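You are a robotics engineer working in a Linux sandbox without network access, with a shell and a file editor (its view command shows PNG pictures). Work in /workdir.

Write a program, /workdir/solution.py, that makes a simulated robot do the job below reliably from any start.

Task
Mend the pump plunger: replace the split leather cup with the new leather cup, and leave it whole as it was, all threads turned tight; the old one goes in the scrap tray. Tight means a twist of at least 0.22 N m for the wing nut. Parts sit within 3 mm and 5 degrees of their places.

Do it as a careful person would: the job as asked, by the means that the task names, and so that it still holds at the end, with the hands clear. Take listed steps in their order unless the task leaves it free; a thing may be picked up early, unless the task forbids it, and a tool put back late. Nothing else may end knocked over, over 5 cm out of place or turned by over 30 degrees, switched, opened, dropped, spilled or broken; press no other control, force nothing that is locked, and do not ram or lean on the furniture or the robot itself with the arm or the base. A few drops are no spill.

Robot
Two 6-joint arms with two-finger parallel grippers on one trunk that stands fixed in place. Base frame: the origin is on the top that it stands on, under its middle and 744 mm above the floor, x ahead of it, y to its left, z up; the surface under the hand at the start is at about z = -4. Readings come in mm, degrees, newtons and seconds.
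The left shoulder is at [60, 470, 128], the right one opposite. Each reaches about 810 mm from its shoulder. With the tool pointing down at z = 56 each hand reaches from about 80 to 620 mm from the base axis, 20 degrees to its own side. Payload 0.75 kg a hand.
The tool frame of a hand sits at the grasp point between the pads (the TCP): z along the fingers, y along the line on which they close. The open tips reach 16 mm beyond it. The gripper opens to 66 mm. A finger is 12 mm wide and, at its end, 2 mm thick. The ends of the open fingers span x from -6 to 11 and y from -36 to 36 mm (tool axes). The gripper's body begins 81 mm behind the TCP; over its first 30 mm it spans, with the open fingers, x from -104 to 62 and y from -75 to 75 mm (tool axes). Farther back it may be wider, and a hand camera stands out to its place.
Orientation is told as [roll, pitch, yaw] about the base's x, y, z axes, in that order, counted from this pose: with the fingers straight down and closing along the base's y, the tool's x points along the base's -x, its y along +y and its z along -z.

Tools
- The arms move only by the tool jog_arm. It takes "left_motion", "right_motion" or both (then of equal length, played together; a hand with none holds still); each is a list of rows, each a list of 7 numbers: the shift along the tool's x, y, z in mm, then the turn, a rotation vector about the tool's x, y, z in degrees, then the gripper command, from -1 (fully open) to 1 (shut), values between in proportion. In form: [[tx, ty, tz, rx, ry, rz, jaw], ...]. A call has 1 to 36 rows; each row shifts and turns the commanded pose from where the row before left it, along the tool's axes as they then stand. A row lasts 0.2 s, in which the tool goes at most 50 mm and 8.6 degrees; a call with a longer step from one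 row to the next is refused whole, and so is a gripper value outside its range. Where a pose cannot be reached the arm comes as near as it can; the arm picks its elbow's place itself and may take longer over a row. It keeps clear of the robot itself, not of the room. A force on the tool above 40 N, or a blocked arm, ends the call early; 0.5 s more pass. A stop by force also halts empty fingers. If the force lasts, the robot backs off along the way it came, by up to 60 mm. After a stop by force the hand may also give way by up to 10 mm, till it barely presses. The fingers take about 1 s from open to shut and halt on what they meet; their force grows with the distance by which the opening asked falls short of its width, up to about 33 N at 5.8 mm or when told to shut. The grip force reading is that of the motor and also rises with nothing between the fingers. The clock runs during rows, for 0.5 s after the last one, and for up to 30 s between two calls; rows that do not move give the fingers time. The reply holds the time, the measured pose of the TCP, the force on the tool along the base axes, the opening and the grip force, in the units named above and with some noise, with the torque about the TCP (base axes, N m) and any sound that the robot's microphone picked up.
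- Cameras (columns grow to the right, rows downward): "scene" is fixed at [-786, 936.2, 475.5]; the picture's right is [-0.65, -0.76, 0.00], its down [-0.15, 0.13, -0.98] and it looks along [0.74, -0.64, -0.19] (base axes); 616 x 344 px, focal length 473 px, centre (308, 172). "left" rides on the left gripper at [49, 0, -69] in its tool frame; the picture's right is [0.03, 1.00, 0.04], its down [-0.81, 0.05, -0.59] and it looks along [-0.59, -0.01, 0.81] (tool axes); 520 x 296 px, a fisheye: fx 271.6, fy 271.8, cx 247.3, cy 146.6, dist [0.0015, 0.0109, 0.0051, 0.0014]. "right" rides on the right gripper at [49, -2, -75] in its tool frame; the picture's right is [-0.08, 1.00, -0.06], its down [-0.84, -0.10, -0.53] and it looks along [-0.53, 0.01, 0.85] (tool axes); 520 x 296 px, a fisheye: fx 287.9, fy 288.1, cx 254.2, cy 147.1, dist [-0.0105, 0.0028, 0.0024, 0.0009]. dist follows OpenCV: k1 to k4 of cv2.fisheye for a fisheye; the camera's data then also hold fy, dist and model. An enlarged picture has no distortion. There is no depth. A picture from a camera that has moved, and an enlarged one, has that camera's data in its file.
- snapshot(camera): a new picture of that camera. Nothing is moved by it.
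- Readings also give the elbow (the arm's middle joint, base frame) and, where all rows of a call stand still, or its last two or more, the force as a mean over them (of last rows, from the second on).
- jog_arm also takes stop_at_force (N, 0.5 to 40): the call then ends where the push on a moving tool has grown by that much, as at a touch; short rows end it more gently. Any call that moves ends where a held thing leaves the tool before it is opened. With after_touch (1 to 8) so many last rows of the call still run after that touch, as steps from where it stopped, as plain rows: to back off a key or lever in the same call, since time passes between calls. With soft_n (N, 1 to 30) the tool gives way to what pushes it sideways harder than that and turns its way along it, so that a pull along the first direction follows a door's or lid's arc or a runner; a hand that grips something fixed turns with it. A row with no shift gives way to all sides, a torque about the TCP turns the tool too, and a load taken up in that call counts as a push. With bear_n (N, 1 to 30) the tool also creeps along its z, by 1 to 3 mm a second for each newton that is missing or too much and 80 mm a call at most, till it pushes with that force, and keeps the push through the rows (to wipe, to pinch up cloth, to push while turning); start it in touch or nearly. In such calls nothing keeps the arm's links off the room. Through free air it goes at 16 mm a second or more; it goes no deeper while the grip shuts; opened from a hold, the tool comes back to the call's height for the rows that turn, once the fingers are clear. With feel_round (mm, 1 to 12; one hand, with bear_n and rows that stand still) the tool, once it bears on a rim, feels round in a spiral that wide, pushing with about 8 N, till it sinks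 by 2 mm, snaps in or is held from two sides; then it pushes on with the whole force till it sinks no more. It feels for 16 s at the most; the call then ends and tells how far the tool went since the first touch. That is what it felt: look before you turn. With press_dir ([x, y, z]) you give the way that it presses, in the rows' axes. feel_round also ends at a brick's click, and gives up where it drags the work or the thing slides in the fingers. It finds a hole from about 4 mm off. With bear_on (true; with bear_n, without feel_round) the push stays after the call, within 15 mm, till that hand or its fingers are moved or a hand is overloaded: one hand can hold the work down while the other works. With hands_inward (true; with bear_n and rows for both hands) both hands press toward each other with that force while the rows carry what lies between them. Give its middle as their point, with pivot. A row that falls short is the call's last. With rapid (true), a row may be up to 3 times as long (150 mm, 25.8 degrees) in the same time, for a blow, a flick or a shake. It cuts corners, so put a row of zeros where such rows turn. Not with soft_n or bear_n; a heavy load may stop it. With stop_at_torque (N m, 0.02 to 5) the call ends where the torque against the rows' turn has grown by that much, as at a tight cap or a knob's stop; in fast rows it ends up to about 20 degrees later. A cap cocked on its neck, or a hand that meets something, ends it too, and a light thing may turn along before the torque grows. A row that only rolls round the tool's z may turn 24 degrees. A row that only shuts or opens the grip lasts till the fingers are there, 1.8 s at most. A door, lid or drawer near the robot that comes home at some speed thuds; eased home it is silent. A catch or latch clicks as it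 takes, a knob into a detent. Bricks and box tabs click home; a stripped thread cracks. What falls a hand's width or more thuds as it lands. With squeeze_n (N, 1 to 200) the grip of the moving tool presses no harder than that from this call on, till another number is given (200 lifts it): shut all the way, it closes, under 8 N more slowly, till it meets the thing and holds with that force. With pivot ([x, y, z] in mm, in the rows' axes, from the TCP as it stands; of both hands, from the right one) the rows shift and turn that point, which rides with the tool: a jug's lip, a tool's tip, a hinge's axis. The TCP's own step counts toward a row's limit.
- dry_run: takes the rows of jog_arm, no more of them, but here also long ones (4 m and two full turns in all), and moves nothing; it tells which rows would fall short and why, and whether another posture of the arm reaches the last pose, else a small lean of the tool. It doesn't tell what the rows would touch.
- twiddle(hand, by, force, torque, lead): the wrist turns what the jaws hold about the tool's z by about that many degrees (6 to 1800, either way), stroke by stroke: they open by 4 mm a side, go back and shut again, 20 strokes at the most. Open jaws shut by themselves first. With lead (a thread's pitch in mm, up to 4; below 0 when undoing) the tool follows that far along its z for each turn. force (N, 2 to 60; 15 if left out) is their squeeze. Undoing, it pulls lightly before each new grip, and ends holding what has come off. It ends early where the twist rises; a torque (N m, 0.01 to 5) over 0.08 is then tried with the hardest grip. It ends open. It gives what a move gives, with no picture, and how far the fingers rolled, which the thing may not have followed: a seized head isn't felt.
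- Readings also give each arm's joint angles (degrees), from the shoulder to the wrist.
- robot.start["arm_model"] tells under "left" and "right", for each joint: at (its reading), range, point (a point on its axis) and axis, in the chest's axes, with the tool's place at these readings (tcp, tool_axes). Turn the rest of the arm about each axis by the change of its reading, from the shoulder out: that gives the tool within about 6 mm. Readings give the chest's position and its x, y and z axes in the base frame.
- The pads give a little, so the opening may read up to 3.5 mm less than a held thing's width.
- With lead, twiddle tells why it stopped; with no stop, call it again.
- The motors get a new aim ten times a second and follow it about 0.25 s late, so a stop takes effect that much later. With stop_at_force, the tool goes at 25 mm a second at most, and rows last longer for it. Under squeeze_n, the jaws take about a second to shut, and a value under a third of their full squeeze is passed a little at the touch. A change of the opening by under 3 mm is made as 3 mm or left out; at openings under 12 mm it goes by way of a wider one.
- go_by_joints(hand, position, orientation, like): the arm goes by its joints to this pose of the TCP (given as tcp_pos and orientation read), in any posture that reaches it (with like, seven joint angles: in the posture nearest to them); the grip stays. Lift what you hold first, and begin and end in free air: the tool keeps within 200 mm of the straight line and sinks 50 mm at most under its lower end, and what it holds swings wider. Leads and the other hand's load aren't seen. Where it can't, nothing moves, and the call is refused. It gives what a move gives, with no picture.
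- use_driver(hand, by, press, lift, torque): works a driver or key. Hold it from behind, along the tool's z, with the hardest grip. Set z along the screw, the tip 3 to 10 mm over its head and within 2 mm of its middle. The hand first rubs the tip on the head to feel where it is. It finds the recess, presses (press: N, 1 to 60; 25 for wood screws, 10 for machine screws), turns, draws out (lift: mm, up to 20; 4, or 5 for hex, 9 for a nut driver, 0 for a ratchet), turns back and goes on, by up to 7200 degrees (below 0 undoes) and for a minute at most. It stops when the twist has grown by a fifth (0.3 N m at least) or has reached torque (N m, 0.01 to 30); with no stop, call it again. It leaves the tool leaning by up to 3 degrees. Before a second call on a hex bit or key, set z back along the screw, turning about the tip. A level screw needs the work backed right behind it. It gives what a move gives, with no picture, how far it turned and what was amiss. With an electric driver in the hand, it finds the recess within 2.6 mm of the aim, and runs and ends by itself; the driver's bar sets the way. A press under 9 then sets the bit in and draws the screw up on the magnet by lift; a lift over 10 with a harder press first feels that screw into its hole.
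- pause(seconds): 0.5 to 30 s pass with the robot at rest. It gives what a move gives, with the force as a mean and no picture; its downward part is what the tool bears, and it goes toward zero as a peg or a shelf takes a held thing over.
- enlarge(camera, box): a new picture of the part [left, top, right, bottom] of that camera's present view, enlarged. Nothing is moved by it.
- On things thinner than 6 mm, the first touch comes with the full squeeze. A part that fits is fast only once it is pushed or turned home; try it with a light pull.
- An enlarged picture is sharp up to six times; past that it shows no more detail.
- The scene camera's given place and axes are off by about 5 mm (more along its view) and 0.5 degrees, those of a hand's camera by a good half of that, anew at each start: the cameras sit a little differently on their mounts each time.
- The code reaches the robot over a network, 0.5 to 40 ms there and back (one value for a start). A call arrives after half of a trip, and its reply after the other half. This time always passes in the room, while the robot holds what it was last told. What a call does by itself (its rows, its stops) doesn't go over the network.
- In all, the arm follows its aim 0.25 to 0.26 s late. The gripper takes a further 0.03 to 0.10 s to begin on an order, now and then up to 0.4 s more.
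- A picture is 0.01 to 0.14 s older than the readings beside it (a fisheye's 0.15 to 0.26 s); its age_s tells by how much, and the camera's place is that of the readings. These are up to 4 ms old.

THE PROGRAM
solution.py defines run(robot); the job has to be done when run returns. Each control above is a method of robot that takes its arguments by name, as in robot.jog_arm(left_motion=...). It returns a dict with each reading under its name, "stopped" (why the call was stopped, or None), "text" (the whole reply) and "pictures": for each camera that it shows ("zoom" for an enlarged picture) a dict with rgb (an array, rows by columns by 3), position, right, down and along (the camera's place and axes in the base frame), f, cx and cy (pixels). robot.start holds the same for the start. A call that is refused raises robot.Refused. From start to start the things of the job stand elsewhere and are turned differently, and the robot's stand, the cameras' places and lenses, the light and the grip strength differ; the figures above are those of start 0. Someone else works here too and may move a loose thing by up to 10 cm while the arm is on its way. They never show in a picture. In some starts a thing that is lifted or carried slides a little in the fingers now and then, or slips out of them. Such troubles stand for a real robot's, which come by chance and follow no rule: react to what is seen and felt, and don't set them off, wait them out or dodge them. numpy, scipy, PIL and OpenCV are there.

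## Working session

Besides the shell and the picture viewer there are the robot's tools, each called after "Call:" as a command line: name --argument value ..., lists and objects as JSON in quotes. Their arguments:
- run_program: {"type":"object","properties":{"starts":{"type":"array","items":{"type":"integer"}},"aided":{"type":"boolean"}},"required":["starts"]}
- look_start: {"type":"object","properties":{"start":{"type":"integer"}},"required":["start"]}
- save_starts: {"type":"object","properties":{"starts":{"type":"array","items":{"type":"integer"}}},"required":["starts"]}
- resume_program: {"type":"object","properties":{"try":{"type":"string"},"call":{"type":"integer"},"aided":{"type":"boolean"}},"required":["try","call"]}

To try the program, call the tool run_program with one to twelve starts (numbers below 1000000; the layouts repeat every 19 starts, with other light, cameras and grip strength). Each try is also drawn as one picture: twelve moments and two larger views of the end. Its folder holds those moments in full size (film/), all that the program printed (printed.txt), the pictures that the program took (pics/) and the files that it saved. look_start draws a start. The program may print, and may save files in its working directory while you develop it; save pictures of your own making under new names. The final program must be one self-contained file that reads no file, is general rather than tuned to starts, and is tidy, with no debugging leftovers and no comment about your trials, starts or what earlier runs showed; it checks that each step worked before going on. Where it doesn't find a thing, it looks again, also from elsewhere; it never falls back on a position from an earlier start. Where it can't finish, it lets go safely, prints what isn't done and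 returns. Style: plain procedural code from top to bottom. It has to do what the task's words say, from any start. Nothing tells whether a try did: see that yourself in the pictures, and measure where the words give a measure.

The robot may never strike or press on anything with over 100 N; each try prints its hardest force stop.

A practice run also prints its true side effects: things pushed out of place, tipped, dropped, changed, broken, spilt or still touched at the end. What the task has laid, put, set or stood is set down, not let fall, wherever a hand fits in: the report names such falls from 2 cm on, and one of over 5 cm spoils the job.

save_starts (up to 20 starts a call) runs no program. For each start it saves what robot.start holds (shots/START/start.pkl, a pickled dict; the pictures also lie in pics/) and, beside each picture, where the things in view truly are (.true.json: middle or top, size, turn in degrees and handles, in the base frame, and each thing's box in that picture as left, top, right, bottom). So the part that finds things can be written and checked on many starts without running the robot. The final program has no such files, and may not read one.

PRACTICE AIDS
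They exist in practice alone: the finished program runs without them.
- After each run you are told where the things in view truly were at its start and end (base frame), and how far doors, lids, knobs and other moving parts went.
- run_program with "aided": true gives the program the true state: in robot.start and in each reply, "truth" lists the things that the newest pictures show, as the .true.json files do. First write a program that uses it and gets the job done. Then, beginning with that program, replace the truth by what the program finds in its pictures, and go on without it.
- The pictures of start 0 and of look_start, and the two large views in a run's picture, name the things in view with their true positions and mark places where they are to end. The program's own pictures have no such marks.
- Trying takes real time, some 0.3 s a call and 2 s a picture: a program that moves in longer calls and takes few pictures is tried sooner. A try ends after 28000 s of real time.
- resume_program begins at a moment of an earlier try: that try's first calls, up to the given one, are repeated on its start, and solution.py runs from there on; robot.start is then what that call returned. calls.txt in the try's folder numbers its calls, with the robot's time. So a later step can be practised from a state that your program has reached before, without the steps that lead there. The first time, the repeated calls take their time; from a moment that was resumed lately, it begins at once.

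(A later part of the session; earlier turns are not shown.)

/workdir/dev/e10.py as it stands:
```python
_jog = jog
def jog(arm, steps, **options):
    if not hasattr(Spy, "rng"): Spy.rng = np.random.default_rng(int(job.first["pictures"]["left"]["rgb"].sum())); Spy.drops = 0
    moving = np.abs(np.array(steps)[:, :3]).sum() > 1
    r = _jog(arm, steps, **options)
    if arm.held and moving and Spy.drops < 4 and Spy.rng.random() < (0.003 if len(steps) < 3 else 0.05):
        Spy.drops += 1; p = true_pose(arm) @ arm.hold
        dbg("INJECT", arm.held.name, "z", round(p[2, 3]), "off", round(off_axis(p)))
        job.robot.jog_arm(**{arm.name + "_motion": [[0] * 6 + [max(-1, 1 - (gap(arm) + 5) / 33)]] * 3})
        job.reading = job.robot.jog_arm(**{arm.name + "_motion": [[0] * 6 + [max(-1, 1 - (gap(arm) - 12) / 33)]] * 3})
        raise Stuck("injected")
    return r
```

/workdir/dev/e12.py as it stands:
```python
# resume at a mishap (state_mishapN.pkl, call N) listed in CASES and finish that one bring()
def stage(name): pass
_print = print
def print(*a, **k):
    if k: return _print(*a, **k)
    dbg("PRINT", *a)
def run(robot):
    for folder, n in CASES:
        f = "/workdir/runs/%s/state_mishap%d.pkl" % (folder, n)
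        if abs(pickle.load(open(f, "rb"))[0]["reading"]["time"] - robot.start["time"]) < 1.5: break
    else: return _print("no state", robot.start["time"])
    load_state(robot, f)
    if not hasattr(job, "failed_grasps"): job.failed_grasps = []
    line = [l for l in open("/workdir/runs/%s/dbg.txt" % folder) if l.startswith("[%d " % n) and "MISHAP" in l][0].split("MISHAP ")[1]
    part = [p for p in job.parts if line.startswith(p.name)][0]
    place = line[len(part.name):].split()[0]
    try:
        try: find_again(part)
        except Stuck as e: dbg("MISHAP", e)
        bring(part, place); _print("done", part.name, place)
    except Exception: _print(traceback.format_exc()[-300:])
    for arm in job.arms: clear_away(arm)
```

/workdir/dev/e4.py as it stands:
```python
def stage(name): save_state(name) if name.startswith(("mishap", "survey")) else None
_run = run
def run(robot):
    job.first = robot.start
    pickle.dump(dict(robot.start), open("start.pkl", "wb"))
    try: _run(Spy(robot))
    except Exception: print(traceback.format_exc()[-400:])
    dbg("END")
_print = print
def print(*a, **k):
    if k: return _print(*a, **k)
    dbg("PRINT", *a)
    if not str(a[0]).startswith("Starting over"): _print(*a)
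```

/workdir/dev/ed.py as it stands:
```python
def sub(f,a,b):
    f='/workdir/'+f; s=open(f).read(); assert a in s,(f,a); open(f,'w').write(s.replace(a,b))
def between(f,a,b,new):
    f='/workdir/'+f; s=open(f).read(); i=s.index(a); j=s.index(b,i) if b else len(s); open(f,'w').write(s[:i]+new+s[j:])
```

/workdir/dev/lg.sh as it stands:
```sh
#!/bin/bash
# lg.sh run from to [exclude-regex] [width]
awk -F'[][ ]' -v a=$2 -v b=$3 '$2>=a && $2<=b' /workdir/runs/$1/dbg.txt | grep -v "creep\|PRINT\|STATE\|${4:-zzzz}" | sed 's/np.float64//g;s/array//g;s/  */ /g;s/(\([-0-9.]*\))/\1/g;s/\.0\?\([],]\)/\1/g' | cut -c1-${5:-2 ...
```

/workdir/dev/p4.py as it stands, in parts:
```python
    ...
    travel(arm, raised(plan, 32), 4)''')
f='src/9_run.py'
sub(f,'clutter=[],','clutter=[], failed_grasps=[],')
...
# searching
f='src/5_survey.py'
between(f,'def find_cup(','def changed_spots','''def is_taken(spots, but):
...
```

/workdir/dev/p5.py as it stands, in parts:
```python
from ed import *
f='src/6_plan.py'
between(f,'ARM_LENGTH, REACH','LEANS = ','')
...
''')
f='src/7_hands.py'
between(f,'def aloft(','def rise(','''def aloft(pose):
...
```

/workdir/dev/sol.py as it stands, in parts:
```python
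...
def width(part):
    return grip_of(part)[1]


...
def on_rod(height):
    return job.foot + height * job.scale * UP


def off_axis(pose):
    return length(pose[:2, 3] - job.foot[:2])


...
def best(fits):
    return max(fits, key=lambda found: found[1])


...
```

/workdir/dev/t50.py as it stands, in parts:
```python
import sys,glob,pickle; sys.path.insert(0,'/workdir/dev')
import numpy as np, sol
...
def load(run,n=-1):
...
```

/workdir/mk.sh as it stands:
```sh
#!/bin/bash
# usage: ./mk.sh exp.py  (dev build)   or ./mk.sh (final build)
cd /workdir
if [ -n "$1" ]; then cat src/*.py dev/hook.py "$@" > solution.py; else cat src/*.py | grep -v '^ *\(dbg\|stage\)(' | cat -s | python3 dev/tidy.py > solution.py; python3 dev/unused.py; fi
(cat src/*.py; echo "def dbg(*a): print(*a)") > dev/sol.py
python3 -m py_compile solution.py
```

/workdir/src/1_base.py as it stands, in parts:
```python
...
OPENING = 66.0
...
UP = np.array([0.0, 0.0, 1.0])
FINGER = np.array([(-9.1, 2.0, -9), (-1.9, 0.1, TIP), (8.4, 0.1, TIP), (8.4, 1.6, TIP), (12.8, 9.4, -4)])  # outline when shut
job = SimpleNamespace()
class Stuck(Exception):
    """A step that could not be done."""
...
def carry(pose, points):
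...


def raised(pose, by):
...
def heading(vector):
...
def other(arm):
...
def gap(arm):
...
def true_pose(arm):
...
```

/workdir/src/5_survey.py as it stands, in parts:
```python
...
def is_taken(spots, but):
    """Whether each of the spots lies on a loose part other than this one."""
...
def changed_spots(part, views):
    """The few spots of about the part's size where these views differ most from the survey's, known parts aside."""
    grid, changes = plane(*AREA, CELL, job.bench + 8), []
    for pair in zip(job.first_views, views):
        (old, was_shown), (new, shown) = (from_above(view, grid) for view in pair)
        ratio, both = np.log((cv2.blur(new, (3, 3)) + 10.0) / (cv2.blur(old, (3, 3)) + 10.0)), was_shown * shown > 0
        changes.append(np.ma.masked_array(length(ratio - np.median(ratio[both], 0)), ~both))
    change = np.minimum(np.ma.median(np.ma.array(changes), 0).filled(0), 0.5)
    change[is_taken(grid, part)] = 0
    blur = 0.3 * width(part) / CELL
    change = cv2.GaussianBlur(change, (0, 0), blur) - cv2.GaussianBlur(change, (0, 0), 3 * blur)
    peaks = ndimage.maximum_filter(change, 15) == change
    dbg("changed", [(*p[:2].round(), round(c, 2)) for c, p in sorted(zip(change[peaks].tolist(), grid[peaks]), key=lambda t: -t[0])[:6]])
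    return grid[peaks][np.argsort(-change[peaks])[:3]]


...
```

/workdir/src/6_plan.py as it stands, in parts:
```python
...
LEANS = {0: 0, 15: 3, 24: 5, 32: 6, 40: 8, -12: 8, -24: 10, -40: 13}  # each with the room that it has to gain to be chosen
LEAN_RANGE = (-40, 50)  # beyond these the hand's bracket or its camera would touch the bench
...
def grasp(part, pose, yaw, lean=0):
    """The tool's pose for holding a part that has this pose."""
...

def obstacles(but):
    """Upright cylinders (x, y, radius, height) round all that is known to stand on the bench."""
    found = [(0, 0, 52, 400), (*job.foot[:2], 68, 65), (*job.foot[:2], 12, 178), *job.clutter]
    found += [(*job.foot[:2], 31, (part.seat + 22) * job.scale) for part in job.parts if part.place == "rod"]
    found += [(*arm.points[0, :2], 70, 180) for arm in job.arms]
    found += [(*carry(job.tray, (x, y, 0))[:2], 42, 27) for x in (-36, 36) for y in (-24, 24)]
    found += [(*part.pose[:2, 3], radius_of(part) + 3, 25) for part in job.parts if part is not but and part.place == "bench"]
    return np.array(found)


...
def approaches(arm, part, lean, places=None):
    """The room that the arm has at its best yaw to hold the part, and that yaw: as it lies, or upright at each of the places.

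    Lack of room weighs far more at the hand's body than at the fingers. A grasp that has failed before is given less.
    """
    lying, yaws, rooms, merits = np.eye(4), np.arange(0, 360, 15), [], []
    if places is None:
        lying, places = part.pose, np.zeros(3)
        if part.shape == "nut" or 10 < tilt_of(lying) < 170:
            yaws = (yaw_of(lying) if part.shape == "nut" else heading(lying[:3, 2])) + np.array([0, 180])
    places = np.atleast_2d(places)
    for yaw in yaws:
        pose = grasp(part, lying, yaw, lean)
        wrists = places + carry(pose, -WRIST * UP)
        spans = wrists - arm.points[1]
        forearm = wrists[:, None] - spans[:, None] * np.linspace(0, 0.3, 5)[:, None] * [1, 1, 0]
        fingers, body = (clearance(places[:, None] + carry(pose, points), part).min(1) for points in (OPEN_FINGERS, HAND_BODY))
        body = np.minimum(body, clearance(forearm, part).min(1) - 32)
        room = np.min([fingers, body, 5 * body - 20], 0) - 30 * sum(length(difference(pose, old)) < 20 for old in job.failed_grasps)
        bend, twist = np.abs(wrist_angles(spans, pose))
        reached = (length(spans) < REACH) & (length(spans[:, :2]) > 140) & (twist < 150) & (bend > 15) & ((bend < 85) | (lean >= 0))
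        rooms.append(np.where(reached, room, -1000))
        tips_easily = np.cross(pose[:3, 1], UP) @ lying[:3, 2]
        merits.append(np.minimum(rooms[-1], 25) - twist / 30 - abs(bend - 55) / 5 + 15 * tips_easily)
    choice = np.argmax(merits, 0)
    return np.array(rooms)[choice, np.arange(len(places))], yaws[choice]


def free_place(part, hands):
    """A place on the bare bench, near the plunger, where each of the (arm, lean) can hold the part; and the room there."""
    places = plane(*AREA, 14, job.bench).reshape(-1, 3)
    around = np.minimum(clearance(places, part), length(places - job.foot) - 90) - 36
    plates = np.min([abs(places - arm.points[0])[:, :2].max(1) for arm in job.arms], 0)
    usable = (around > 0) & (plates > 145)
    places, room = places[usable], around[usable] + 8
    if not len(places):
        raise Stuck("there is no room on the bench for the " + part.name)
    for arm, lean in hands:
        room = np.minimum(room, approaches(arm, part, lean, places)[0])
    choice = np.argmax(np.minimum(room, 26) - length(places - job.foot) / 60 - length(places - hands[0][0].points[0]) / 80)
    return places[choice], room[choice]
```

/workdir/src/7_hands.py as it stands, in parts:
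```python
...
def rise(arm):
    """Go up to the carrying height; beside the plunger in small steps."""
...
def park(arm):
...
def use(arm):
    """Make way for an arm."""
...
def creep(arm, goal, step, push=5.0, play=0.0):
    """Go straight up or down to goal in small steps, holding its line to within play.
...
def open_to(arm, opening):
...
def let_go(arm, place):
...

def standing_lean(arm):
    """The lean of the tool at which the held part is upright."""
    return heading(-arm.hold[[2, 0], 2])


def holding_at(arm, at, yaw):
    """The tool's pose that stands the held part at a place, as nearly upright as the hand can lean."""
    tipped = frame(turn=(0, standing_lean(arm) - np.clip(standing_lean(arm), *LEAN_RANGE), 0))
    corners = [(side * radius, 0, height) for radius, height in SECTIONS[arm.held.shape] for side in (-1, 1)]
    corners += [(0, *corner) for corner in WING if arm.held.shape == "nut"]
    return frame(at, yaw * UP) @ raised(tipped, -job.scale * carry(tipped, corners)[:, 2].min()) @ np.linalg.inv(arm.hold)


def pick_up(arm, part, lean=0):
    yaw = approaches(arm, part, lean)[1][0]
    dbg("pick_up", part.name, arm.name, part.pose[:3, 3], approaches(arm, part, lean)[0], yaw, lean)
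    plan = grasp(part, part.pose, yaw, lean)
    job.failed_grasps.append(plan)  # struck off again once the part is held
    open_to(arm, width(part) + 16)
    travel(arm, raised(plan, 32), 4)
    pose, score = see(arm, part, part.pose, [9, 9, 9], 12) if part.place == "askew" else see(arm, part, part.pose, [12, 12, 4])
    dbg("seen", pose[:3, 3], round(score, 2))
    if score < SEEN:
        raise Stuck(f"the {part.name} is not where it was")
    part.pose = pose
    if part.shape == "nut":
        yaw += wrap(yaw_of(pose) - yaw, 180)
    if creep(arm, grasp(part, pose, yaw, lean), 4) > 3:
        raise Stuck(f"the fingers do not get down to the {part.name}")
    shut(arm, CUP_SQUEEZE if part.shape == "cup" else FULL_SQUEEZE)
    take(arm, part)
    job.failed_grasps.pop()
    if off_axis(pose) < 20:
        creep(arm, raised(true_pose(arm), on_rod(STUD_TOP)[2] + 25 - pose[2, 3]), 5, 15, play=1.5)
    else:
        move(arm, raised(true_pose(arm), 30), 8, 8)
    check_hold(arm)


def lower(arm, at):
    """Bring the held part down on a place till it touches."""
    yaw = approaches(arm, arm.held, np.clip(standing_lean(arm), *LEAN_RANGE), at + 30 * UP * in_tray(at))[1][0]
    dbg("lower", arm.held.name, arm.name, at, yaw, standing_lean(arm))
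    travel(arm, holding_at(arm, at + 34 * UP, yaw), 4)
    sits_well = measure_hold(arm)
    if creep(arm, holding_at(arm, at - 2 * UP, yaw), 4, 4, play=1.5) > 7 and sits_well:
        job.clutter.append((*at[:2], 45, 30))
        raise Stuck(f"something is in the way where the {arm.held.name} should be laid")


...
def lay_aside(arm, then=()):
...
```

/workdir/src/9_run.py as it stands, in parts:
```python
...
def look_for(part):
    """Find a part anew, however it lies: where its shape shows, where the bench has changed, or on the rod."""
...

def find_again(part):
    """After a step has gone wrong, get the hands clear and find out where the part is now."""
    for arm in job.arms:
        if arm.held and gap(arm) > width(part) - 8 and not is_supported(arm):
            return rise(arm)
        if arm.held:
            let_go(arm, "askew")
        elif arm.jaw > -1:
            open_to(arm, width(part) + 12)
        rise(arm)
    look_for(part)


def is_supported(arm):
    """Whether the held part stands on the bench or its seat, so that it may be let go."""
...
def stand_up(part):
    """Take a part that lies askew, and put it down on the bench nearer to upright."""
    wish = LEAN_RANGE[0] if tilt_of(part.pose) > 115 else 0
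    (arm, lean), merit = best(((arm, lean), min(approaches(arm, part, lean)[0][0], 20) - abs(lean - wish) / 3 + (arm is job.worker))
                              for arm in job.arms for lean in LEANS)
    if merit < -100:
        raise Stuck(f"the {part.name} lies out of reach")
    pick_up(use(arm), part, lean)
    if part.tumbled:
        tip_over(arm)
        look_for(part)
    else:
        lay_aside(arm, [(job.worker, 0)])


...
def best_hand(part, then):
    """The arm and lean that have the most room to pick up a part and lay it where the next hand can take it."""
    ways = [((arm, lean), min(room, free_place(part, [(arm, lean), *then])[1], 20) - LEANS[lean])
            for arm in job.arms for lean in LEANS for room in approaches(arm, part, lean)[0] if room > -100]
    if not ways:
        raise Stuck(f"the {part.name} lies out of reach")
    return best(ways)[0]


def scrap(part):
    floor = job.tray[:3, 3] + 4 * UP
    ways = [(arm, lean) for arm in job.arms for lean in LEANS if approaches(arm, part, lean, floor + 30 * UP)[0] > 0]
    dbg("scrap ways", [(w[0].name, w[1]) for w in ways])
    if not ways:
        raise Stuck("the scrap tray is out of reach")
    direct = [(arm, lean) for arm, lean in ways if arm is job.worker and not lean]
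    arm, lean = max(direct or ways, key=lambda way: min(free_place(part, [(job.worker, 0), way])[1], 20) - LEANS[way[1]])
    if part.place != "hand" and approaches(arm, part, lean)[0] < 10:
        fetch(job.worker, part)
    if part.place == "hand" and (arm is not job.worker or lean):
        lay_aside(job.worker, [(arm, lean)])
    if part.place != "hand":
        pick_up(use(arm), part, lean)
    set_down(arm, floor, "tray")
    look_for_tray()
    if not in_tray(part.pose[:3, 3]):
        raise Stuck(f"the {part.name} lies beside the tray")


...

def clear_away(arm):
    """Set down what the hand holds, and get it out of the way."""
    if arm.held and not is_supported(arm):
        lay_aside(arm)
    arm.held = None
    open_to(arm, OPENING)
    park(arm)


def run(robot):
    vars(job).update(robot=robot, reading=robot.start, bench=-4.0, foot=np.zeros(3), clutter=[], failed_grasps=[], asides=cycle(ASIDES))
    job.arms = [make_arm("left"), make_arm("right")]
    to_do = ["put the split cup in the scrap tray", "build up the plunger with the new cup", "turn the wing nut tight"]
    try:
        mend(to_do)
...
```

```bash
cd /workdir && cat > dev/p6.py <<'E'
from ed import *
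sub('src/5_survey.py','change[is_taken(grid, part)] = 0','change[is_taken(grid, part) | (job.bare < -30)] = 0')
sub('src/5_survey.py','''"""The few spots of about the part's size where these views differ most from the survey's, known parts aside."""''','''"""The few free spots of the bench, of about the part's size, where these views differ most from the survey's."""''')
E
cd dev && python3 p6.py && cat > t53.py <<'E'
import warnings; warnings.simplefilter('ignore')
from t50 import *
ims=[]
for f in sorted(glob.glob('/workdir/runs/048*/state_survey.pkl')):
    d=pickle.load(open(f,'rb'))[0]; b=d['bare']
    im=np.uint8((b>0)*120+(b>-30)*120); im=cv2.resize(im.T[::-1,::-1],None,fx=.4,fy=.4); ims.append(np.pad(im,2,constant_values=60))
cv2.imwrite('/workdir/pics/m8.png',np.vstack([np.hstack(ims[:6]),np.hstack(ims[6:])]))
E
cd .. && ./mk.sh dev/e4.py dev/e10.py && cd dev && python3 t53.py
```

```text
(no output)
```

View /workdir/pics/m8.png

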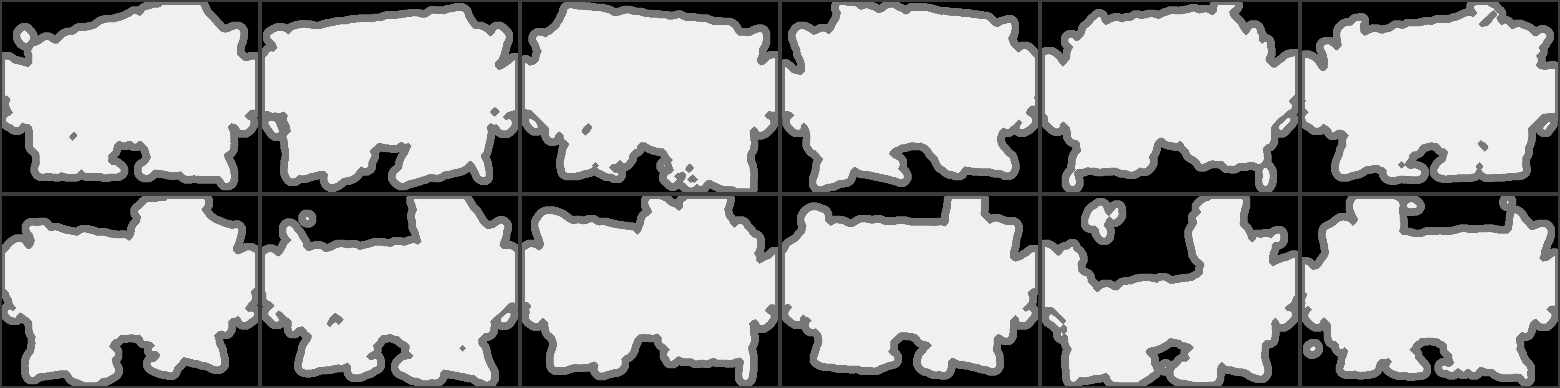

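Call:
run_program --starts '[148,149,150,151,152,153,154,155,156,157,158,159]' --aided true

```text
start 148: the program ran to its end; ended at 1751 s after 1472 calls; force stops 0; side effects: none; picture: runs/049_start148/film.png
truly, at the start (base frame, mm): leather cup middle [108.0, -71.0, 93.0], turned 89.0 degrees; brass spacer middle [108.0, -71.0, 110.0], turned 89.0 degrees; leather cup middle [9.0, -146.0, 4.0], turned 107.0 degrees; brass follower middle [108.0, -71.0, 131.0], turned 89.0 degrees; steel collar middle [108.0, -71.0, 144.0], turned 89.0 degrees; wing nut middle [108.0, -71.0, 160.0], turned 89.0 degrees; split leather cup middle [108.0, -71.0, 115.0], turned 89.0 degrees; scrap top [193.0, 135.0, 1.0], turned 100.0 degrees
truly, at the end (base frame, mm): leather cup middle [108.0, -71.0, 93.0], turned 89.0 degrees; brass spacer middle [109.0, -72.0, 110.0], turned 89.0 degrees; leather cup middle [108.0, -72.0, 115.0], turned -7.0 degrees; brass follower middle [108.0, -71.0, 131.0], turned 85.0 degrees; steel collar middle [108.0, -71.0, 144.0], turned 77.0 degrees; wing nut middle [108.0, -71.0, 160.0], turned 40.0 degrees; split leather cup middle [193.0, 136.0, 9.0], turned 34.0 degrees; scrap top [193.0, 135.0, 1.0], turned 100.0 degrees; scrap tray middle [193.0, 135.0, 9.0], turned 100.0 degrees

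start 149: the program ran to its end; ended at 2318 s after 1917 calls; force stops 0; side effects: none; picture: runs/049_start149/film.png
truly, at the start (base frame, mm): leather cup middle [142.0, 113.0, 3.0], turned -90.0 degrees; leather cup middle [244.0, 147.0, 107.0], turned -91.0 degrees; brass follower middle [244.0, 147.0, 122.0], turned -91.0 degrees; steel collar middle [244.0, 147.0, 134.0], turned -91.0 degrees; wing nut middle [244.0, 147.0, 151.0], turned -14.0 degrees; split leather cup middle [244.0, 147.0, 86.0], turned -91.0 degrees; scrap top [211.0, -141.0, -1.0], turned -80.0 degrees; plunger leaflet middle [505.0, 12.0, 132.0], turned -103.0 degrees
truly, at the end (base frame, mm): leather cup middle [243.0, 148.0, 86.0], turned -1.0 degrees; brass spacer middle [244.0, 147.0, 102.0], turned -68.0 degrees; leather cup middle [243.0, 148.0, 107.0], turned -90.0 degrees; brass follower middle [243.0, 147.0, 122.0], turned -90.0 degrees; steel collar middle [243.0, 148.0, 134.0], turned -91.0 degrees; wing nut middle [244.0, 147.0, 149.0], turned -125.0 degrees; split leather cup middle [211.0, -141.0, 7.0], turned 164.0 degrees; scrap top [211.0, -141.0, -1.0], turned -80.0 degrees; scrap tray middle [211.0, -141.0, 7.0], turned -80.0 degrees

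start 150: the program ran to its end; ended at 1739 s after 1339 calls; force stops 0; side effects: none; picture: runs/049_start150/film.png
truly, at the start (base frame, mm): leather cup middle [246.0, 51.0, 93.0], turned -86.0 degrees; leather cup middle [170.0, 154.0, 5.0], turned 145.0 degrees; brass follower middle [246.0, 51.0, 132.0], turned -86.0 degrees; steel collar middle [246.0, 51.0, 144.0], turned -86.0 degrees; wing nut middle [246.0, 51.0, 161.0], turned -158.0 degrees; split leather cup middle [246.0, 51.0, 116.0], turned -86.0 degrees; scrap top [302.0, -110.0, 1.0], turned -111.0 degrees; scrap tray middle [302.0, -110.0, 9.0], turned -111.0 degrees; plunger leaflet middle [491.0, -23.0, 127.0], turned -87.0 degrees
truly, at the end (base frame, mm): leather cup middle [246.0, 51.0, 93.0], turned -86.0 degrees; brass spacer middle [246.0, 51.0, 110.0], turned -86.0 degrees; leather cup middle [246.0, 52.0, 115.0], turned -72.0 degrees; brass follower middle [246.0, 51.0, 132.0], turned -86.0 degrees; steel collar middle [246.0, 51.0, 144.0], turned -86.0 degrees; wing nut middle [246.0, 51.0, 160.0], turned 62.0 degrees; split leather cup middle [301.0, -113.0, 9.0], turned -79.0 degrees; scrap top [302.0, -110.0, 1.0], turned -111.0 degrees; scrap tray middle [302.0, -110.0, 9.0], turned -111.0 degrees

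start 151: the program ran to its end; ended at 2013 s after 1752 calls; force stops 0; side effects: none; picture: runs/049_start151/film.png
truly, at the start (base frame, mm): leather cup middle [317.0, 176.0, 8.0], turned 84.0 degrees; brass spacer middle [266.0, 39.0, 119.0], turned -88.0 degrees; leather cup middle [266.0, 39.0, 124.0], turned -88.0 degrees; brass follower middle [266.0, 39.0, 141.0], turned -88.0 degrees; steel collar middle [266.0, 39.0, 155.0], turned -88.0 degrees; wing nut middle [266.0, 39.0, 172.0], turned -88.0 degrees; split leather cup middle [266.0, 39.0, 101.0], turned -88.0 degrees; scrap top [141.0, -131.0, 3.0], turned -114.0 degrees; scrap tray middle [141.0, -131.0, 12.0], turned -114.0 degrees; plunger leaflet middle [538.0, -25.0, 138.0], turned -94.0 degrees
truly, at the end (base frame, mm): leather cup middle [266.0, 39.0, 101.0], turned 79.0 degrees; brass spacer middle [267.0, 39.0, 119.0], turned -83.0 degrees; leather cup middle [266.0, 39.0, 124.0], turned -88.0 degrees; brass follower middle [266.0, 38.0, 141.0], turned -89.0 degrees; steel collar middle [267.0, 39.0, 155.0], turned -90.0 degrees; wing nut middle [266.0, 39.0, 172.0], turned -25.0 degrees; split leather cup middle [143.0, -133.0, 12.0], turned 21.0 degrees; scrap top [141.0, -131.0, 3.0], turned -114.0 degrees; scrap tray middle [141.0, -131.0, 12.0], turned -114.0 degrees

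start 152: the program ran to its end; ended at 1878 s after 1633 calls; force stops 0; side effects: none; picture: runs/049_start152/film.png
truly, at the start (base frame, mm): leather cup middle [121.0, 128.0, 4.0], turned -16.0 degrees; leather cup middle [207.0, -36.0, 113.0], turned -91.0 degrees; brass follower middle [207.0, -36.0, 129.0], turned -91.0 degrees; steel collar middle [207.0, -36.0, 141.0], turned -91.0 degrees; wing nut middle [207.0, -36.0, 157.0], turned 32.0 degrees; split leather cup middle [207.0, -36.0, 91.0], turned -91.0 degrees; scrap top [156.0, -165.0, 0.0], turned -71.0 degrees; plunger leaflet middle [489.0, -58.0, 124.0], turned -82.0 degrees; scrap tray middle [156.0, -165.0, 8.0], turned -71.0 degrees
truly, at the end (base frame, mm): leather cup middle [206.0, -36.0, 91.0], turned -21.0 degrees; leather cup middle [207.0, -36.0, 113.0], turned -109.0 degrees; brass follower middle [208.0, -36.0, 128.0], turned -77.0 degrees; steel collar middle [207.0, -36.0, 141.0], turned -80.0 degrees; wing nut middle [207.0, -36.0, 157.0], turned 158.0 degrees; split leather cup middle [155.0, -167.0, 8.0], turned -87.0 degrees; scrap top [156.0, -165.0, 0.0], turned -71.0 degrees; scrap tray middle [156.0, -165.0, 8.0], turned -71.0 degrees

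start 153: the program ran to its end; ended at 2400 s after 1976 calls; force stops 0; side effects: none; picture: runs/049_start153/film.png
truly, at the start (base frame, mm): leather cup middle [229.0, 146.0, 7.0], turned -176.0 degrees; brass spacer middle [222.0, -11.0, 109.0], turned -86.0 degrees; leather cup middle [222.0, -11.0, 114.0], turned -86.0 degrees; brass follower middle [222.0, -11.0, 129.0], turned -86.0 degrees; steel collar middle [222.0, -11.0, 141.0], turned -86.0 degrees; wing nut middle [222.0, -11.0, 158.0], turned -70.0 degrees; split leather cup middle [222.0, -11.0, 92.0], turned -86.0 degrees; scrap top [128.0, -164.0, 3.0], turned -95.0 degrees; plunger leaflet middle [463.0, 5.0, 132.0], turned -80.0 degrees; scrap tray middle [128.0, -164.0, 11.0], turned -95.0 degrees
truly, at the end (base frame, mm): leather cup middle [222.0, -11.0, 92.0], turned -120.0 degrees; brass spacer middle [222.0, -11.0, 109.0], turned -70.0 degrees; leather cup middle [222.0, -12.0, 114.0], turned -86.0 degrees; brass follower middle [222.0, -11.0, 129.0], turned -72.0 degrees; steel collar middle [222.0, -11.0, 141.0], turned 86.0 degrees; wing nut middle [222.0, -11.0, 157.0], turned -84.0 degrees; split leather cup middle [129.0, -165.0, 11.0], turned -81.0 degrees; scrap top [127.0, -169.0, 3.0], turned -100.0 degrees; scrap tray middle [127.0, -169.0, 11.0], turned -100.0 degrees

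start 154: the program ran to its end; ended at 1845 s after 1467 calls; force stops 0; side effects: none; picture: runs/049_start154/film.png
truly, at the start (base frame, mm): leather cup middle [273.0, 59.0, 88.0], turned -90.0 degrees; brass spacer middle [273.0, 59.0, 105.0], turned -90.0 degrees; leather cup middle [244.0, 164.0, -1.0], turned 86.0 degrees; brass follower middle [273.0, 59.0, 127.0], turned -90.0 degrees; steel collar middle [273.0, 59.0, 139.0], turned -90.0 degrees; wing nut middle [273.0, 59.0, 156.0], turned -90.0 degrees; split leather cup middle [273.0, 59.0, 110.0], turned -90.0 degrees; scrap top [338.0, -215.0, -5.0], turned -83.0 degrees; plunger leaflet middle [531.0, 182.0, 116.0], turned -73.0 degrees; scrap tray middle [338.0, -215.0, 3.0], turned -83.0 degrees
truly, at the end (base frame, mm): leather cup middle [273.0, 59.0, 88.0], turned -90.0 degrees; brass spacer middle [273.0, 59.0, 105.0], turned -90.0 degrees; leather cup middle [273.0, 60.0, 110.0], turned -62.0 degrees; brass follower middle [273.0, 59.0, 126.0], turned -91.0 degrees; steel collar middle [273.0, 59.0, 139.0], turned 103.0 degrees; wing nut middle [273.0, 59.0, 155.0], turned -4.0 degrees; split leather cup middle [338.0, -214.0, 3.0], turned -127.0 degrees; scrap top [338.0, -215.0, -5.0], turned -83.0 degrees; scrap tray middle [338.0, -215.0, 3.0], turned -83.0 degrees; plunger leaflet middle [531.0, 182.0, 116.0], turned -73.0 degrees

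start 155: the program ran to its end; ended at 3214 s after 2381 calls; force stops 1, the hardest at 48 N; side effects: none; picture: runs/049_start155/film.png
truly, at the start (base frame, mm): leather cup middle [155.0, -121.0, 94.0], turned 97.0 degrees; leather cup middle [293.0, -157.0, 1.0], turned -160.0 degrees; brass follower middle [155.0, -121.0, 135.0], turned 97.0 degrees; steel collar middle [155.0, -121.0, 148.0], turned 97.0 degrees; wing nut middle [155.0, -121.0, 165.0], turned 97.0 degrees; split leather cup middle [155.0, -121.0, 118.0], turned 97.0 degrees; scrap top [257.0, 117.0, -4.0], turned 104.0 degrees
truly, at the end (base frame, mm): leather cup middle [155.0, -121.0, 94.0], turned 97.0 degrees; leather cup middle [154.0, -121.0, 118.0], turned -105.0 degrees; brass follower middle [154.0, -120.0, 135.0], turned 97.0 degrees; steel collar middle [155.0, -121.0, 148.0], turned 98.0 degrees; wing nut middle [155.0, -121.0, 165.0], turned -66.0 degrees; split leather cup middle [256.0, 117.0, 5.0], turned -150.0 degrees; scrap top [257.0, 117.0, -4.0], turned 104.0 degrees; scrap tray middle [257.0, 117.0, 6.0], turned 104.0 degrees

start 156: the program ran to its end; ended at 2322 s after 1545 calls; force stops 0; side effects: the hand isn't clear of pl nut; picture: runs/049_start156/film.png
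truly, at the start (base frame, mm): leather cup middle [263.0, 216.0, 7.0], turned 112.0 degrees; leather cup middle [306.0, 42.0, 116.0], turned -95.0 degrees; brass follower middle [306.0, 42.0, 131.0], turned -95.0 degrees; steel collar middle [306.0, 42.0, 144.0], turned -95.0 degrees; wing nut middle [306.0, 42.0, 160.0], turned -95.0 degrees; split leather cup middle [306.0, 42.0, 94.0], turned -95.0 degrees; scrap top [253.0, -218.0, 3.0], turned -91.0 degrees; scrap tray middle [253.0, -218.0, 11.0], turned -91.0 degrees; plunger leaflet middle [574.0, 82.0, 129.0], turned -83.0 degrees
truly, at the end (base frame, mm): leather cup middle [263.0, 216.0, 7.0], turned 112.0 degrees; leather cup middle [306.0, 42.0, 116.0], turned -95.0 degrees; brass follower middle [306.0, 42.0, 132.0], turned -95.0 degrees; steel collar middle [306.0, 42.0, 144.0], turned -95.0 degrees; wing nut middle [209.0, 153.0, 7.0], turned -142.0 degrees; split leather cup middle [306.0, 42.0, 94.0], turned -95.0 degrees; scrap top [253.0, -218.0, 3.0], turned -91.0 degrees; scrap tray middle [253.0, -218.0, 11.0], turned -91.0 degrees; plunger leaflet middle [574.0, 82.0, 129.0], turned -83.0 degrees
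Giving up: the wing nut does not get to the bench. Not done: put the split cup in the scrap tray; build up the plunger with the new cup; turn the wing nut tight.
The left hand is not clear: stopped in row 4 (left hand): the held thing left the tool; the commanded pose is now the measured one.

start 157: the program ran to its end; ended at 2008 s after 1537 calls; force stops 0; side effects: none; picture: runs/049_start157/film.png
truly, at the start (base frame, mm): leather cup middle [139.0, -55.0, 92.0], turned 84.0 degrees; leather cup middle [259.0, -151.0, 4.0], turned -12.0 degrees; brass follower middle [139.0, -55.0, 130.0], turned 84.0 degrees; steel collar middle [139.0, -55.0, 143.0], turned 84.0 degrees; wing nut middle [139.0, -55.0, 159.0], turned 84.0 degrees; split leather cup middle [139.0, -55.0, 114.0], turned 84.0 degrees; scrap top [291.0, 93.0, 0.0], turned 63.0 degrees; scrap tray middle [291.0, 93.0, 8.0], turned 63.0 degrees
truly, at the end (base frame, mm): leather cup middle [139.0, -55.0, 92.0], turned 84.0 degrees; leather cup middle [139.0, -56.0, 114.0], turned 11.0 degrees; brass follower middle [139.0, -55.0, 130.0], turned 82.0 degrees; steel collar middle [139.0, -56.0, 143.0], turned 80.0 degrees; wing nut middle [139.0, -55.0, 159.0], turned -121.0 degrees; split leather cup middle [291.0, 93.0, 8.0], turned -74.0 degrees; scrap top [291.0, 93.0, 0.0], turned 63.0 degrees; scrap tray middle [291.0, 93.0, 8.0], turned 63.0 degrees

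start 158: the program ran to its end; ended at 2156 s after 1683 calls; force stops 0; side effects: none; picture: runs/049_start158/film.png
truly, at the start (base frame, mm): leather cup middle [167.0, -2.0, 88.0], turned 85.0 degrees; leather cup middle [215.0, -165.0, 3.0], turned 67.0 degrees; brass follower middle [167.0, -2.0, 125.0], turned 85.0 degrees; steel collar middle [167.0, -2.0, 137.0], turned 85.0 degrees; wing nut middle [167.0, -2.0, 156.0], turned 176.0 degrees; split leather cup middle [167.0, -2.0, 110.0], turned 85.0 degrees; scrap top [160.0, 170.0, -1.0], turned 62.0 degrees; scrap tray middle [160.0, 170.0, 8.0], turned 62.0 degrees
truly, at the end (base frame, mm): leather cup middle [167.0, -2.0, 88.0], turned 85.0 degrees; leather cup middle [167.0, -3.0, 110.0], turned 86.0 degrees; brass follower middle [168.0, -3.0, 125.0], turned 23.0 degrees; steel collar middle [168.0, -2.0, 137.0], turned 83.0 degrees; wing nut middle [167.0, -2.0, 153.0], turned 178.0 degrees; split leather cup middle [160.0, 169.0, 7.0], turned 34.0 degrees; scrap top [160.0, 170.0, -1.0], turned 62.0 degrees; scrap tray middle [160.0, 170.0, 8.0], turned 62.0 degrees

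start 159: the program ran to its end; ended at 1769 s after 1392 calls; force stops 0; side effects: none; picture: runs/049_start159/film.png
truly, at the start (base frame, mm): leather cup middle [295.0, 11.0, 92.0], turned -88.0 degrees; brass spacer middle [295.0, 11.0, 108.0], turned -88.0 degrees; leather cup middle [356.0, 128.0, 5.0], turned -139.0 degrees; brass follower middle [295.0, 11.0, 129.0], turned -88.0 degrees; steel collar middle [295.0, 11.0, 141.0], turned -88.0 degrees; wing nut middle [295.0, 11.0, 159.0], turned -53.0 degrees; split leather cup middle [295.0, 11.0, 113.0], turned -88.0 degrees; scrap top [250.0, -158.0, 2.0], turned -89.0 degrees; scrap tray middle [250.0, -158.0, 11.0], turned -89.0 degrees; plunger leaflet middle [575.0, 47.0, 123.0], turned -84.0 degrees
truly, at the end (base frame, mm): leather cup middle [295.0, 11.0, 92.0], turned -88.0 degrees; brass spacer middle [295.0, 11.0, 108.0], turned -88.0 degrees; leather cup middle [294.0, 12.0, 113.0], turned 126.0 degrees; brass follower middle [294.0, 12.0, 129.0], turned -93.0 degrees; steel collar middle [294.0, 12.0, 141.0], turned -93.0 degrees; wing nut middle [295.0, 11.0, 156.0], turned -28.0 degrees; split leather cup middle [249.0, -160.0, 10.0], turned -144.0 degrees; scrap top [250.0, -158.0, 2.0], turned -89.0 degrees; scrap tray middle [250.0, -158.0, 11.0], turned -89.0 degrees
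```

```bash
cd /workdir; dev/lg.sh 049_start156 200 720 "ODD\|tilted\|changed\|turned\|nut \[.*in tool\|tray \[\|scrap\|pull" 120 | head -32; echo; m=$(grep "passed its limit" runs/049_start155/dbg.txt | head -1 | awk -F'[][ ]' '{print $2}'); dev/lg.sh 049_start155 $((m-130)) $m "tilted\|ODD\|changed" 130 | tail -6;  awk -v m=$m '$1>=m-2 && $1<=m' runs/049_start155/moves.txt | sed 's/  */ /g' | cut -c1-140
```

```text
[213 325] hold wing nut [-0.22 0.01 14.63] 0.71 was [-0.16 0. 15.03] tilt 3 gap 40.1 42.2
[218 328] hold wing nut [-0.24 0.21 15.02] 0.72 was [-0.22 0.01 14.63] tilt 2 gap 40.1 42.2
[218 328] lower wing nut left [200. 150. -1.45] 270 1.4731944247896738
[223 338] INJECT wing nut z 32 off 152
[225 341] MISHAP wing nut bench injected
[310 450] look_for wing nut [(([273, 91, 7]), 119, 0.23), (([209, 120, 7]), 122, 0.7), (([ 446, -348, 15]), 113, 0.22), 
[312 485] pick_up wing nut left [205.64 126.25 11.57] [20.52] -63.39399926944853 24
[317 494] seen [205.25 126.55 12.69] 0.71
[329 503] hold wing nut [11.48 -0.14 0.01] 0.74 was [11.52 0. -0.21] tilt 122 gap 42.2 42.2
[331 505] hold wing nut [11.34 -0.07 0.45] 0.75 was [11.48 -0.14 0.01] tilt 122 gap 42.2 42.2
[331 505] lower wing nut left [200. 150. -1.45] 345 146.13346267936674
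[339 519] hold wing nut [11.24 -0.37 0.37] 0.71 was [11.34 -0.07 0.45] tilt 96 gap 42.2 42.2
[353 533] pushed [5, -5.6, 11] 0.6775240396103186
[441 645] look_for wing nut [(([196, 149, 7]), 80, 0.48), (([195, 150, 7]), 90, 0.73), (([ 447, -359, 30]), 50, 0.19), (
[443 681] pick_up wing nut left [187.62 151.67 7.36] [22.41] -13.42619356207048 0
[448 689] seen [187.01 151.66 8.93] 0.71
[459 698] hold wing nut [16.55 -0.13 11.22] 0.74 was [16.5 0. 10.89] tilt 90 gap 42.2 42.2
[460 700] INJECT wing nut z 37 off 161
[462 703] MISHAP wing nut bench injected
[541 806] look_for wing nut [(([217, 143, 8]), 123, 0.69), (([218, 143, 8]), 122, 0.67), (([484, 417, 32]), 43, 0.17), (
[542 840] pick_up wing nut left [210.92 144.95 11.99] [16.1] 167.02065071934032 -40
[549 851] seen [210.84 144.92 13.65] 0.7
[560 860] hold wing nut [-2.67 -0.18 -2.39] 0.72 was [-2.3 0. -2.45] tilt 122 gap 42.2 42.2
[562 862] hold wing nut [-2.41 0.03 -2.56] 0.71 was [-2.67 -0.18 -2.39] tilt 122 gap 42.2 42.2
[562 862] lower wing nut left [200. 150. -1.45] 180 -161.66527081242145
[564 865] hold wing nut [-2.66 -0.16 -2.13] 0.71 was [-2.41 0.03 -2.56] tilt 122 gap 42.2 42.2
[577 878] pushed [7.1, -1.8, 15.8] 0.6890038423479402
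[661 985] look_for wing nut [(([199, 147, 8]), 123, 0.68), (([199, 147, 8]), 122, 0.68), (([ 37, 370, 3]), 59, 0.36), ((
[663 1021] pick_up wing nut left [191.97 146.9 12.27] [32.6] 179.55421140929974 -40
[669 1031] seen [192.05 146.74 13.37] 0.66
[680 1040] hold wing nut [-2.53 0.17 -3.12] 0.69 was [-2.24 0. -2.82] tilt 122 gap 42.2 42.2
[682 1042] hold wing nut [-2.48 0.23 -3.08] 0.71 was [-2.53 0.17 -3.12] tilt 122 gap 42.2 42.2

[305 459] seen [ 131.11 -242.47 6.92] 0.73
[318 469] MISHAP wing nut bench the fingers do not get down to the wing nut
[399 574] look_for wing nut [(([ 135, -236, 1]), 120, 0.45), (([ 135, -236, 1]), 123, 0.49), (([ 32, -364, 2]), 76, 0.38), (([244,
[399 574] pick_up wing nut right [ 131.64 -242.11 5.59] [17.42] 59.49382057661305 24
[405 613] seen [ 131.11 -242.8 6.86] 0.75
[416 622] MISHAP wing nut bench stopped in row 1 (right hand): the force on the tool passed its limit at 48 N (the readings are fr
414 619.9 r 1 [ 1.3 0.4 1.3 -0. -0. -0. ] -0.87 -> [136.1, -230.9, 12.3] [0.3, -24.9, 61.1] F [-1.8, 1.7, 6.4] Tz -0.13 gap 62.0 0.2
415 620.7 r 1 [ 0.3 0.7 0.9 -0.1 -0. -0.1] -0.87 -> [136.0, -230.8, 12.2] [0.3, -25.0, 61.4] F [-1.2, 0.6, 6.8] Tz -0.11 gap 61.9 0.0
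416 621.8 r 1 [ 0.6 0.6 1.3 -0. -0. 0. ] -0.87 -> [135.8, -230.4, 12.4] [-0.2, -25.3, 62.3] F [0.7, -2.2, 6.2] Tz 0.21 gap 61.6 0.0 stopped 
```

```bash
cd /workdir && cat > dev/p7.py <<'E'
from ed import *
f='src/6_plan.py'
sub(f,'''def obstacles(''','''def righting(hold):
    """For a part that has this pose in the tool: the lean that brings it nearest to upright, and the tilt that is left."""
    needed = heading(-hold[[2, 0], 2])
    lean = np.clip(needed, *LEAN_RANGE)
    return lean, needed - lean


def tilt_left(tool, pose):
    return abs(righting(np.linalg.inv(tool) @ pose)[1])


def obstacles(''')
sub(f,'''        tips_easily = np.cross(pose[:3, 1], UP) @ lying[:3, 2]
''','')
sub(f,' + 15 * tips_easily)',' - tilt_left(pose, lying) / 2)')
f='src/7_hands.py'
between(f,'def standing_lean(','def holding_at','')
sub(f,'standing_lean(arm) - np.clip(standing_lean(arm), *LEAN_RANGE)','righting(arm.hold)[1]')
sub(f,'np.clip(standing_lean(arm), *LEAN_RANGE)','righting(arm.hold)[0]')
sub(f,'standing_lean(arm))','np.round(righting(arm.hold)))')
sub(f,'''    if creep(arm, grasp(part, pose, yaw, lean), 4) > 3:
''','''    goal = grasp(part, pose, yaw, lean)
    if creep(arm, raised(goal, max(0, job.bench + 1.5 - carry(goal, FINGER)[:, 2].min())), 4) > 3:
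''')
f='src/9_run.py'
between(f,'    wish = LEAN_RANGE[0]','    pick_up(use(arm), part, lean)\n    if part.tumbled','''    ways = [((arm, lean), min(room, 20) - LEANS[lean] - max(tilt_left(grasp(part, part.pose, yaw, lean), part.pose), enough) / 2)
            for arm, lean, yaw, room in ways_to(part)]
    arm, lean = best(ways)[0]
''')
sub(f,'''    ways = [((arm, lean), min(room, 20) - LEANS''','''    enough = 40 if part.tumbled else 0
    ways = [((arm, lean), min(room, 20) - LEANS''')
between(f,'    ways = [((arm, lean), min(room, free_place','\n\ndef scrap','''    return best(((arm, lean), min(room, free_place(part, [(arm, lean), *then])[1], 20) - LEANS[lean])
                for arm, lean, _, room in ways_to(part))[0]
''')
sub('src/6_plan.py','''def free_place(''','''def ways_to(part):
    """The arm, lean, yaw and room of each way to pick up a part as it lies, the working arm's first."""
    ways = [(arm, lean, yaw, room) for arm in (job.worker, other(job.worker)) for lean in LEANS
            for room, yaw in zip(*approaches(arm, part, lean)) if room > -100]
    if not ways:
        raise Stuck(f"the {part.name} lies out of reach")
    return ways


def free_place(''')
between(f,'def find_again(','\n\n# ----','''def bears_part(arm):
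    """Whether the hand holds a part that would fall if it were let go."""
    if not arm.held or gap(arm) < width(arm.held) - 8:
        return False
    pose = true_pose(arm) @ arm.hold
    return pose[2, 3] > (on_rod(arm.held.seat)[2] if off_axis(pose) < 6 else job.bench) + 9


def find_again(part):
    """After a step has gone wrong, get the hands clear and find out where the part is now."""
    for arm in job.arms:
        if bears_part(arm):
            return rise(arm)
        if arm.held:
            let_go(arm, "askew")
        elif arm.jaw > -1:
            open_to(arm, width(part) + 12)
        rise(arm)
    look_for(part)
''')
sub(f,'if arm.held and not is_supported(arm):','if bears_part(arm):')
between(f,'def clear_away(','def run(','''def clear_away(arm):
    """Set down what the hand holds, and get it out of the way."""
    for _ in range(3):
        try:
            if bears_part(arm):
                lay_aside(arm)
            arm.held = None
            open_to(arm, OPENING)
            return park(arm)
        except (Stuck, job.robot.Refused) as trouble:
            print(f"The {arm.name} hand is not clear yet: {trouble}.")


''')
between(f,'''        try:
            clear_away(arm)''',None,'''        clear_away(arm)
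''')
E
cd dev && python3 p7.py && cd .. && ./mk.sh && cat > dev/cases.py <<'E'
CASES = [("049_start156", 225), ("049_start156", 462), ("049_start155", 318)]
E
ls runs/049_start156/state_mishap{225,462}.pkl runs/049_start155/state_mishap318.pkl && ./mk.sh dev/cases.py dev/e12.py; for s in 148 149 150 151 152 153 154 155 157 158 159; do grep -h "MISHAP" runs/049_start$s/dbg.txt | grep -v "injected\|left the tool" | sed "s/^/$s /; s/; the comm.*//; s/MISHAP //" | cut -c1-100; done
```

```text
unused top: []
attrs never read: set()
1527 lines; longest 150 ; over 130: 13
runs/049_start155/state_mishap318.pkl
runs/049_start156/state_mishap225.pkl
runs/049_start156/state_mishap462.pkl
149 [548 645] lower cup tray the lower cup is not where it was
150 [410 527] upper cup tray the upper cup is not where it was
151 [1210 1425] spacer rod the spacer is not where it was
152 [252 354] collar bench the collar does not sit in the fingers as it should
153 [382 514] collar bench the fingers do not get down to the collar
153 [477 640] collar bench the collar does not sit in the fingers as it should
153 [607 804] collar bench something is in the way where the collar should be laid
153 [1545 1875] follower rod the follower is not where it was
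155 [318 469] wing nut bench the fingers do not get down to the wing nut
155 [416 622] wing nut bench stopped in row 1 (right hand): the force on the tool passed its limit a
155 [517 769] wing nut bench the fingers do not get down to the wing nut
155 [731 1078] wing nut bench the fingers do not get down to the wing nut
157 [790 1071] upper cup tray the upper cup is not where it was
158 [926 1247] upper cup tray the fingers do not get down to the upper cup
159 [719 935] follower rod the follower is not where it was
```

Call:
resume_program --try "049_start156" --call 462 --aided true

```text
start 156: the program ran to its end; ended at 1221 s after 340 calls; force stops 0; side effects: none; picture: runs/050_start156/film.png
truly, at the start (base frame, mm): leather cup middle [263.0, 216.0, 7.0], turned 112.0 degrees; leather cup middle [306.0, 42.0, 116.0], turned -95.0 degrees; brass follower middle [306.0, 42.0, 131.0], turned -95.0 degrees; steel collar middle [306.0, 42.0, 144.0], turned -95.0 degrees; wing nut middle [306.0, 42.0, 160.0], turned -95.0 degrees; split leather cup middle [306.0, 42.0, 94.0], turned -95.0 degrees; scrap top [253.0, -218.0, 3.0], turned -91.0 degrees; scrap tray middle [253.0, -218.0, 11.0], turned -91.0 degrees; plunger leaflet middle [574.0, 82.0, 129.0], turned -83.0 degrees
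truly, at the end (base frame, mm): leather cup middle [263.0, 216.0, 7.0], turned 112.0 degrees; leather cup middle [306.0, 42.0, 116.0], turned -95.0 degrees; brass follower middle [306.0, 42.0, 132.0], turned -95.0 degrees; steel collar middle [306.0, 42.0, 144.0], turned -95.0 degrees; wing nut middle [198.0, 149.0, 10.0], turned 75.0 degrees; split leather cup middle [306.0, 42.0, 94.0], turned -95.0 degrees; scrap top [253.0, -218.0, 3.0], turned -91.0 degrees; scrap tray middle [253.0, -218.0, 11.0], turned -91.0 degrees
done wing nut bench
```

Call:
resume_program --try "049_start155" --call 318 --aided true

```text
start 155: the program ran to its end; ended at 1013 s after 364 calls; force stops 0; side effects: none; picture: runs/051_start155/film.png
truly, at the start (base frame, mm): leather cup middle [155.0, -121.0, 94.0], turned 97.0 degrees; leather cup middle [293.0, -157.0, 1.0], turned -160.0 degrees; brass follower middle [155.0, -121.0, 135.0], turned 97.0 degrees; steel collar middle [155.0, -121.0, 148.0], turned 97.0 degrees; wing nut middle [155.0, -121.0, 165.0], turned 97.0 degrees; split leather cup middle [155.0, -121.0, 118.0], turned 97.0 degrees; scrap top [257.0, 117.0, -4.0], turned 104.0 degrees
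truly, at the end (base frame, mm): leather cup middle [155.0, -121.0, 94.0], turned 97.0 degrees; leather cup middle [293.0, -157.0, 1.0], turned -160.0 degrees; brass follower middle [155.0, -121.0, 135.0], turned 97.0 degrees; steel collar middle [155.0, -121.0, 148.0], turned 97.0 degrees; wing nut middle [109.0, 63.0, 4.0], turned 165.0 degrees; split leather cup middle [155.0, -121.0, 118.0], turned 97.0 degrees; scrap top [257.0, 117.0, -4.0], turned 104.0 degrees; scrap tray middle [257.0, 117.0, 6.0], turned 104.0 degrees
done wing nut bench
```

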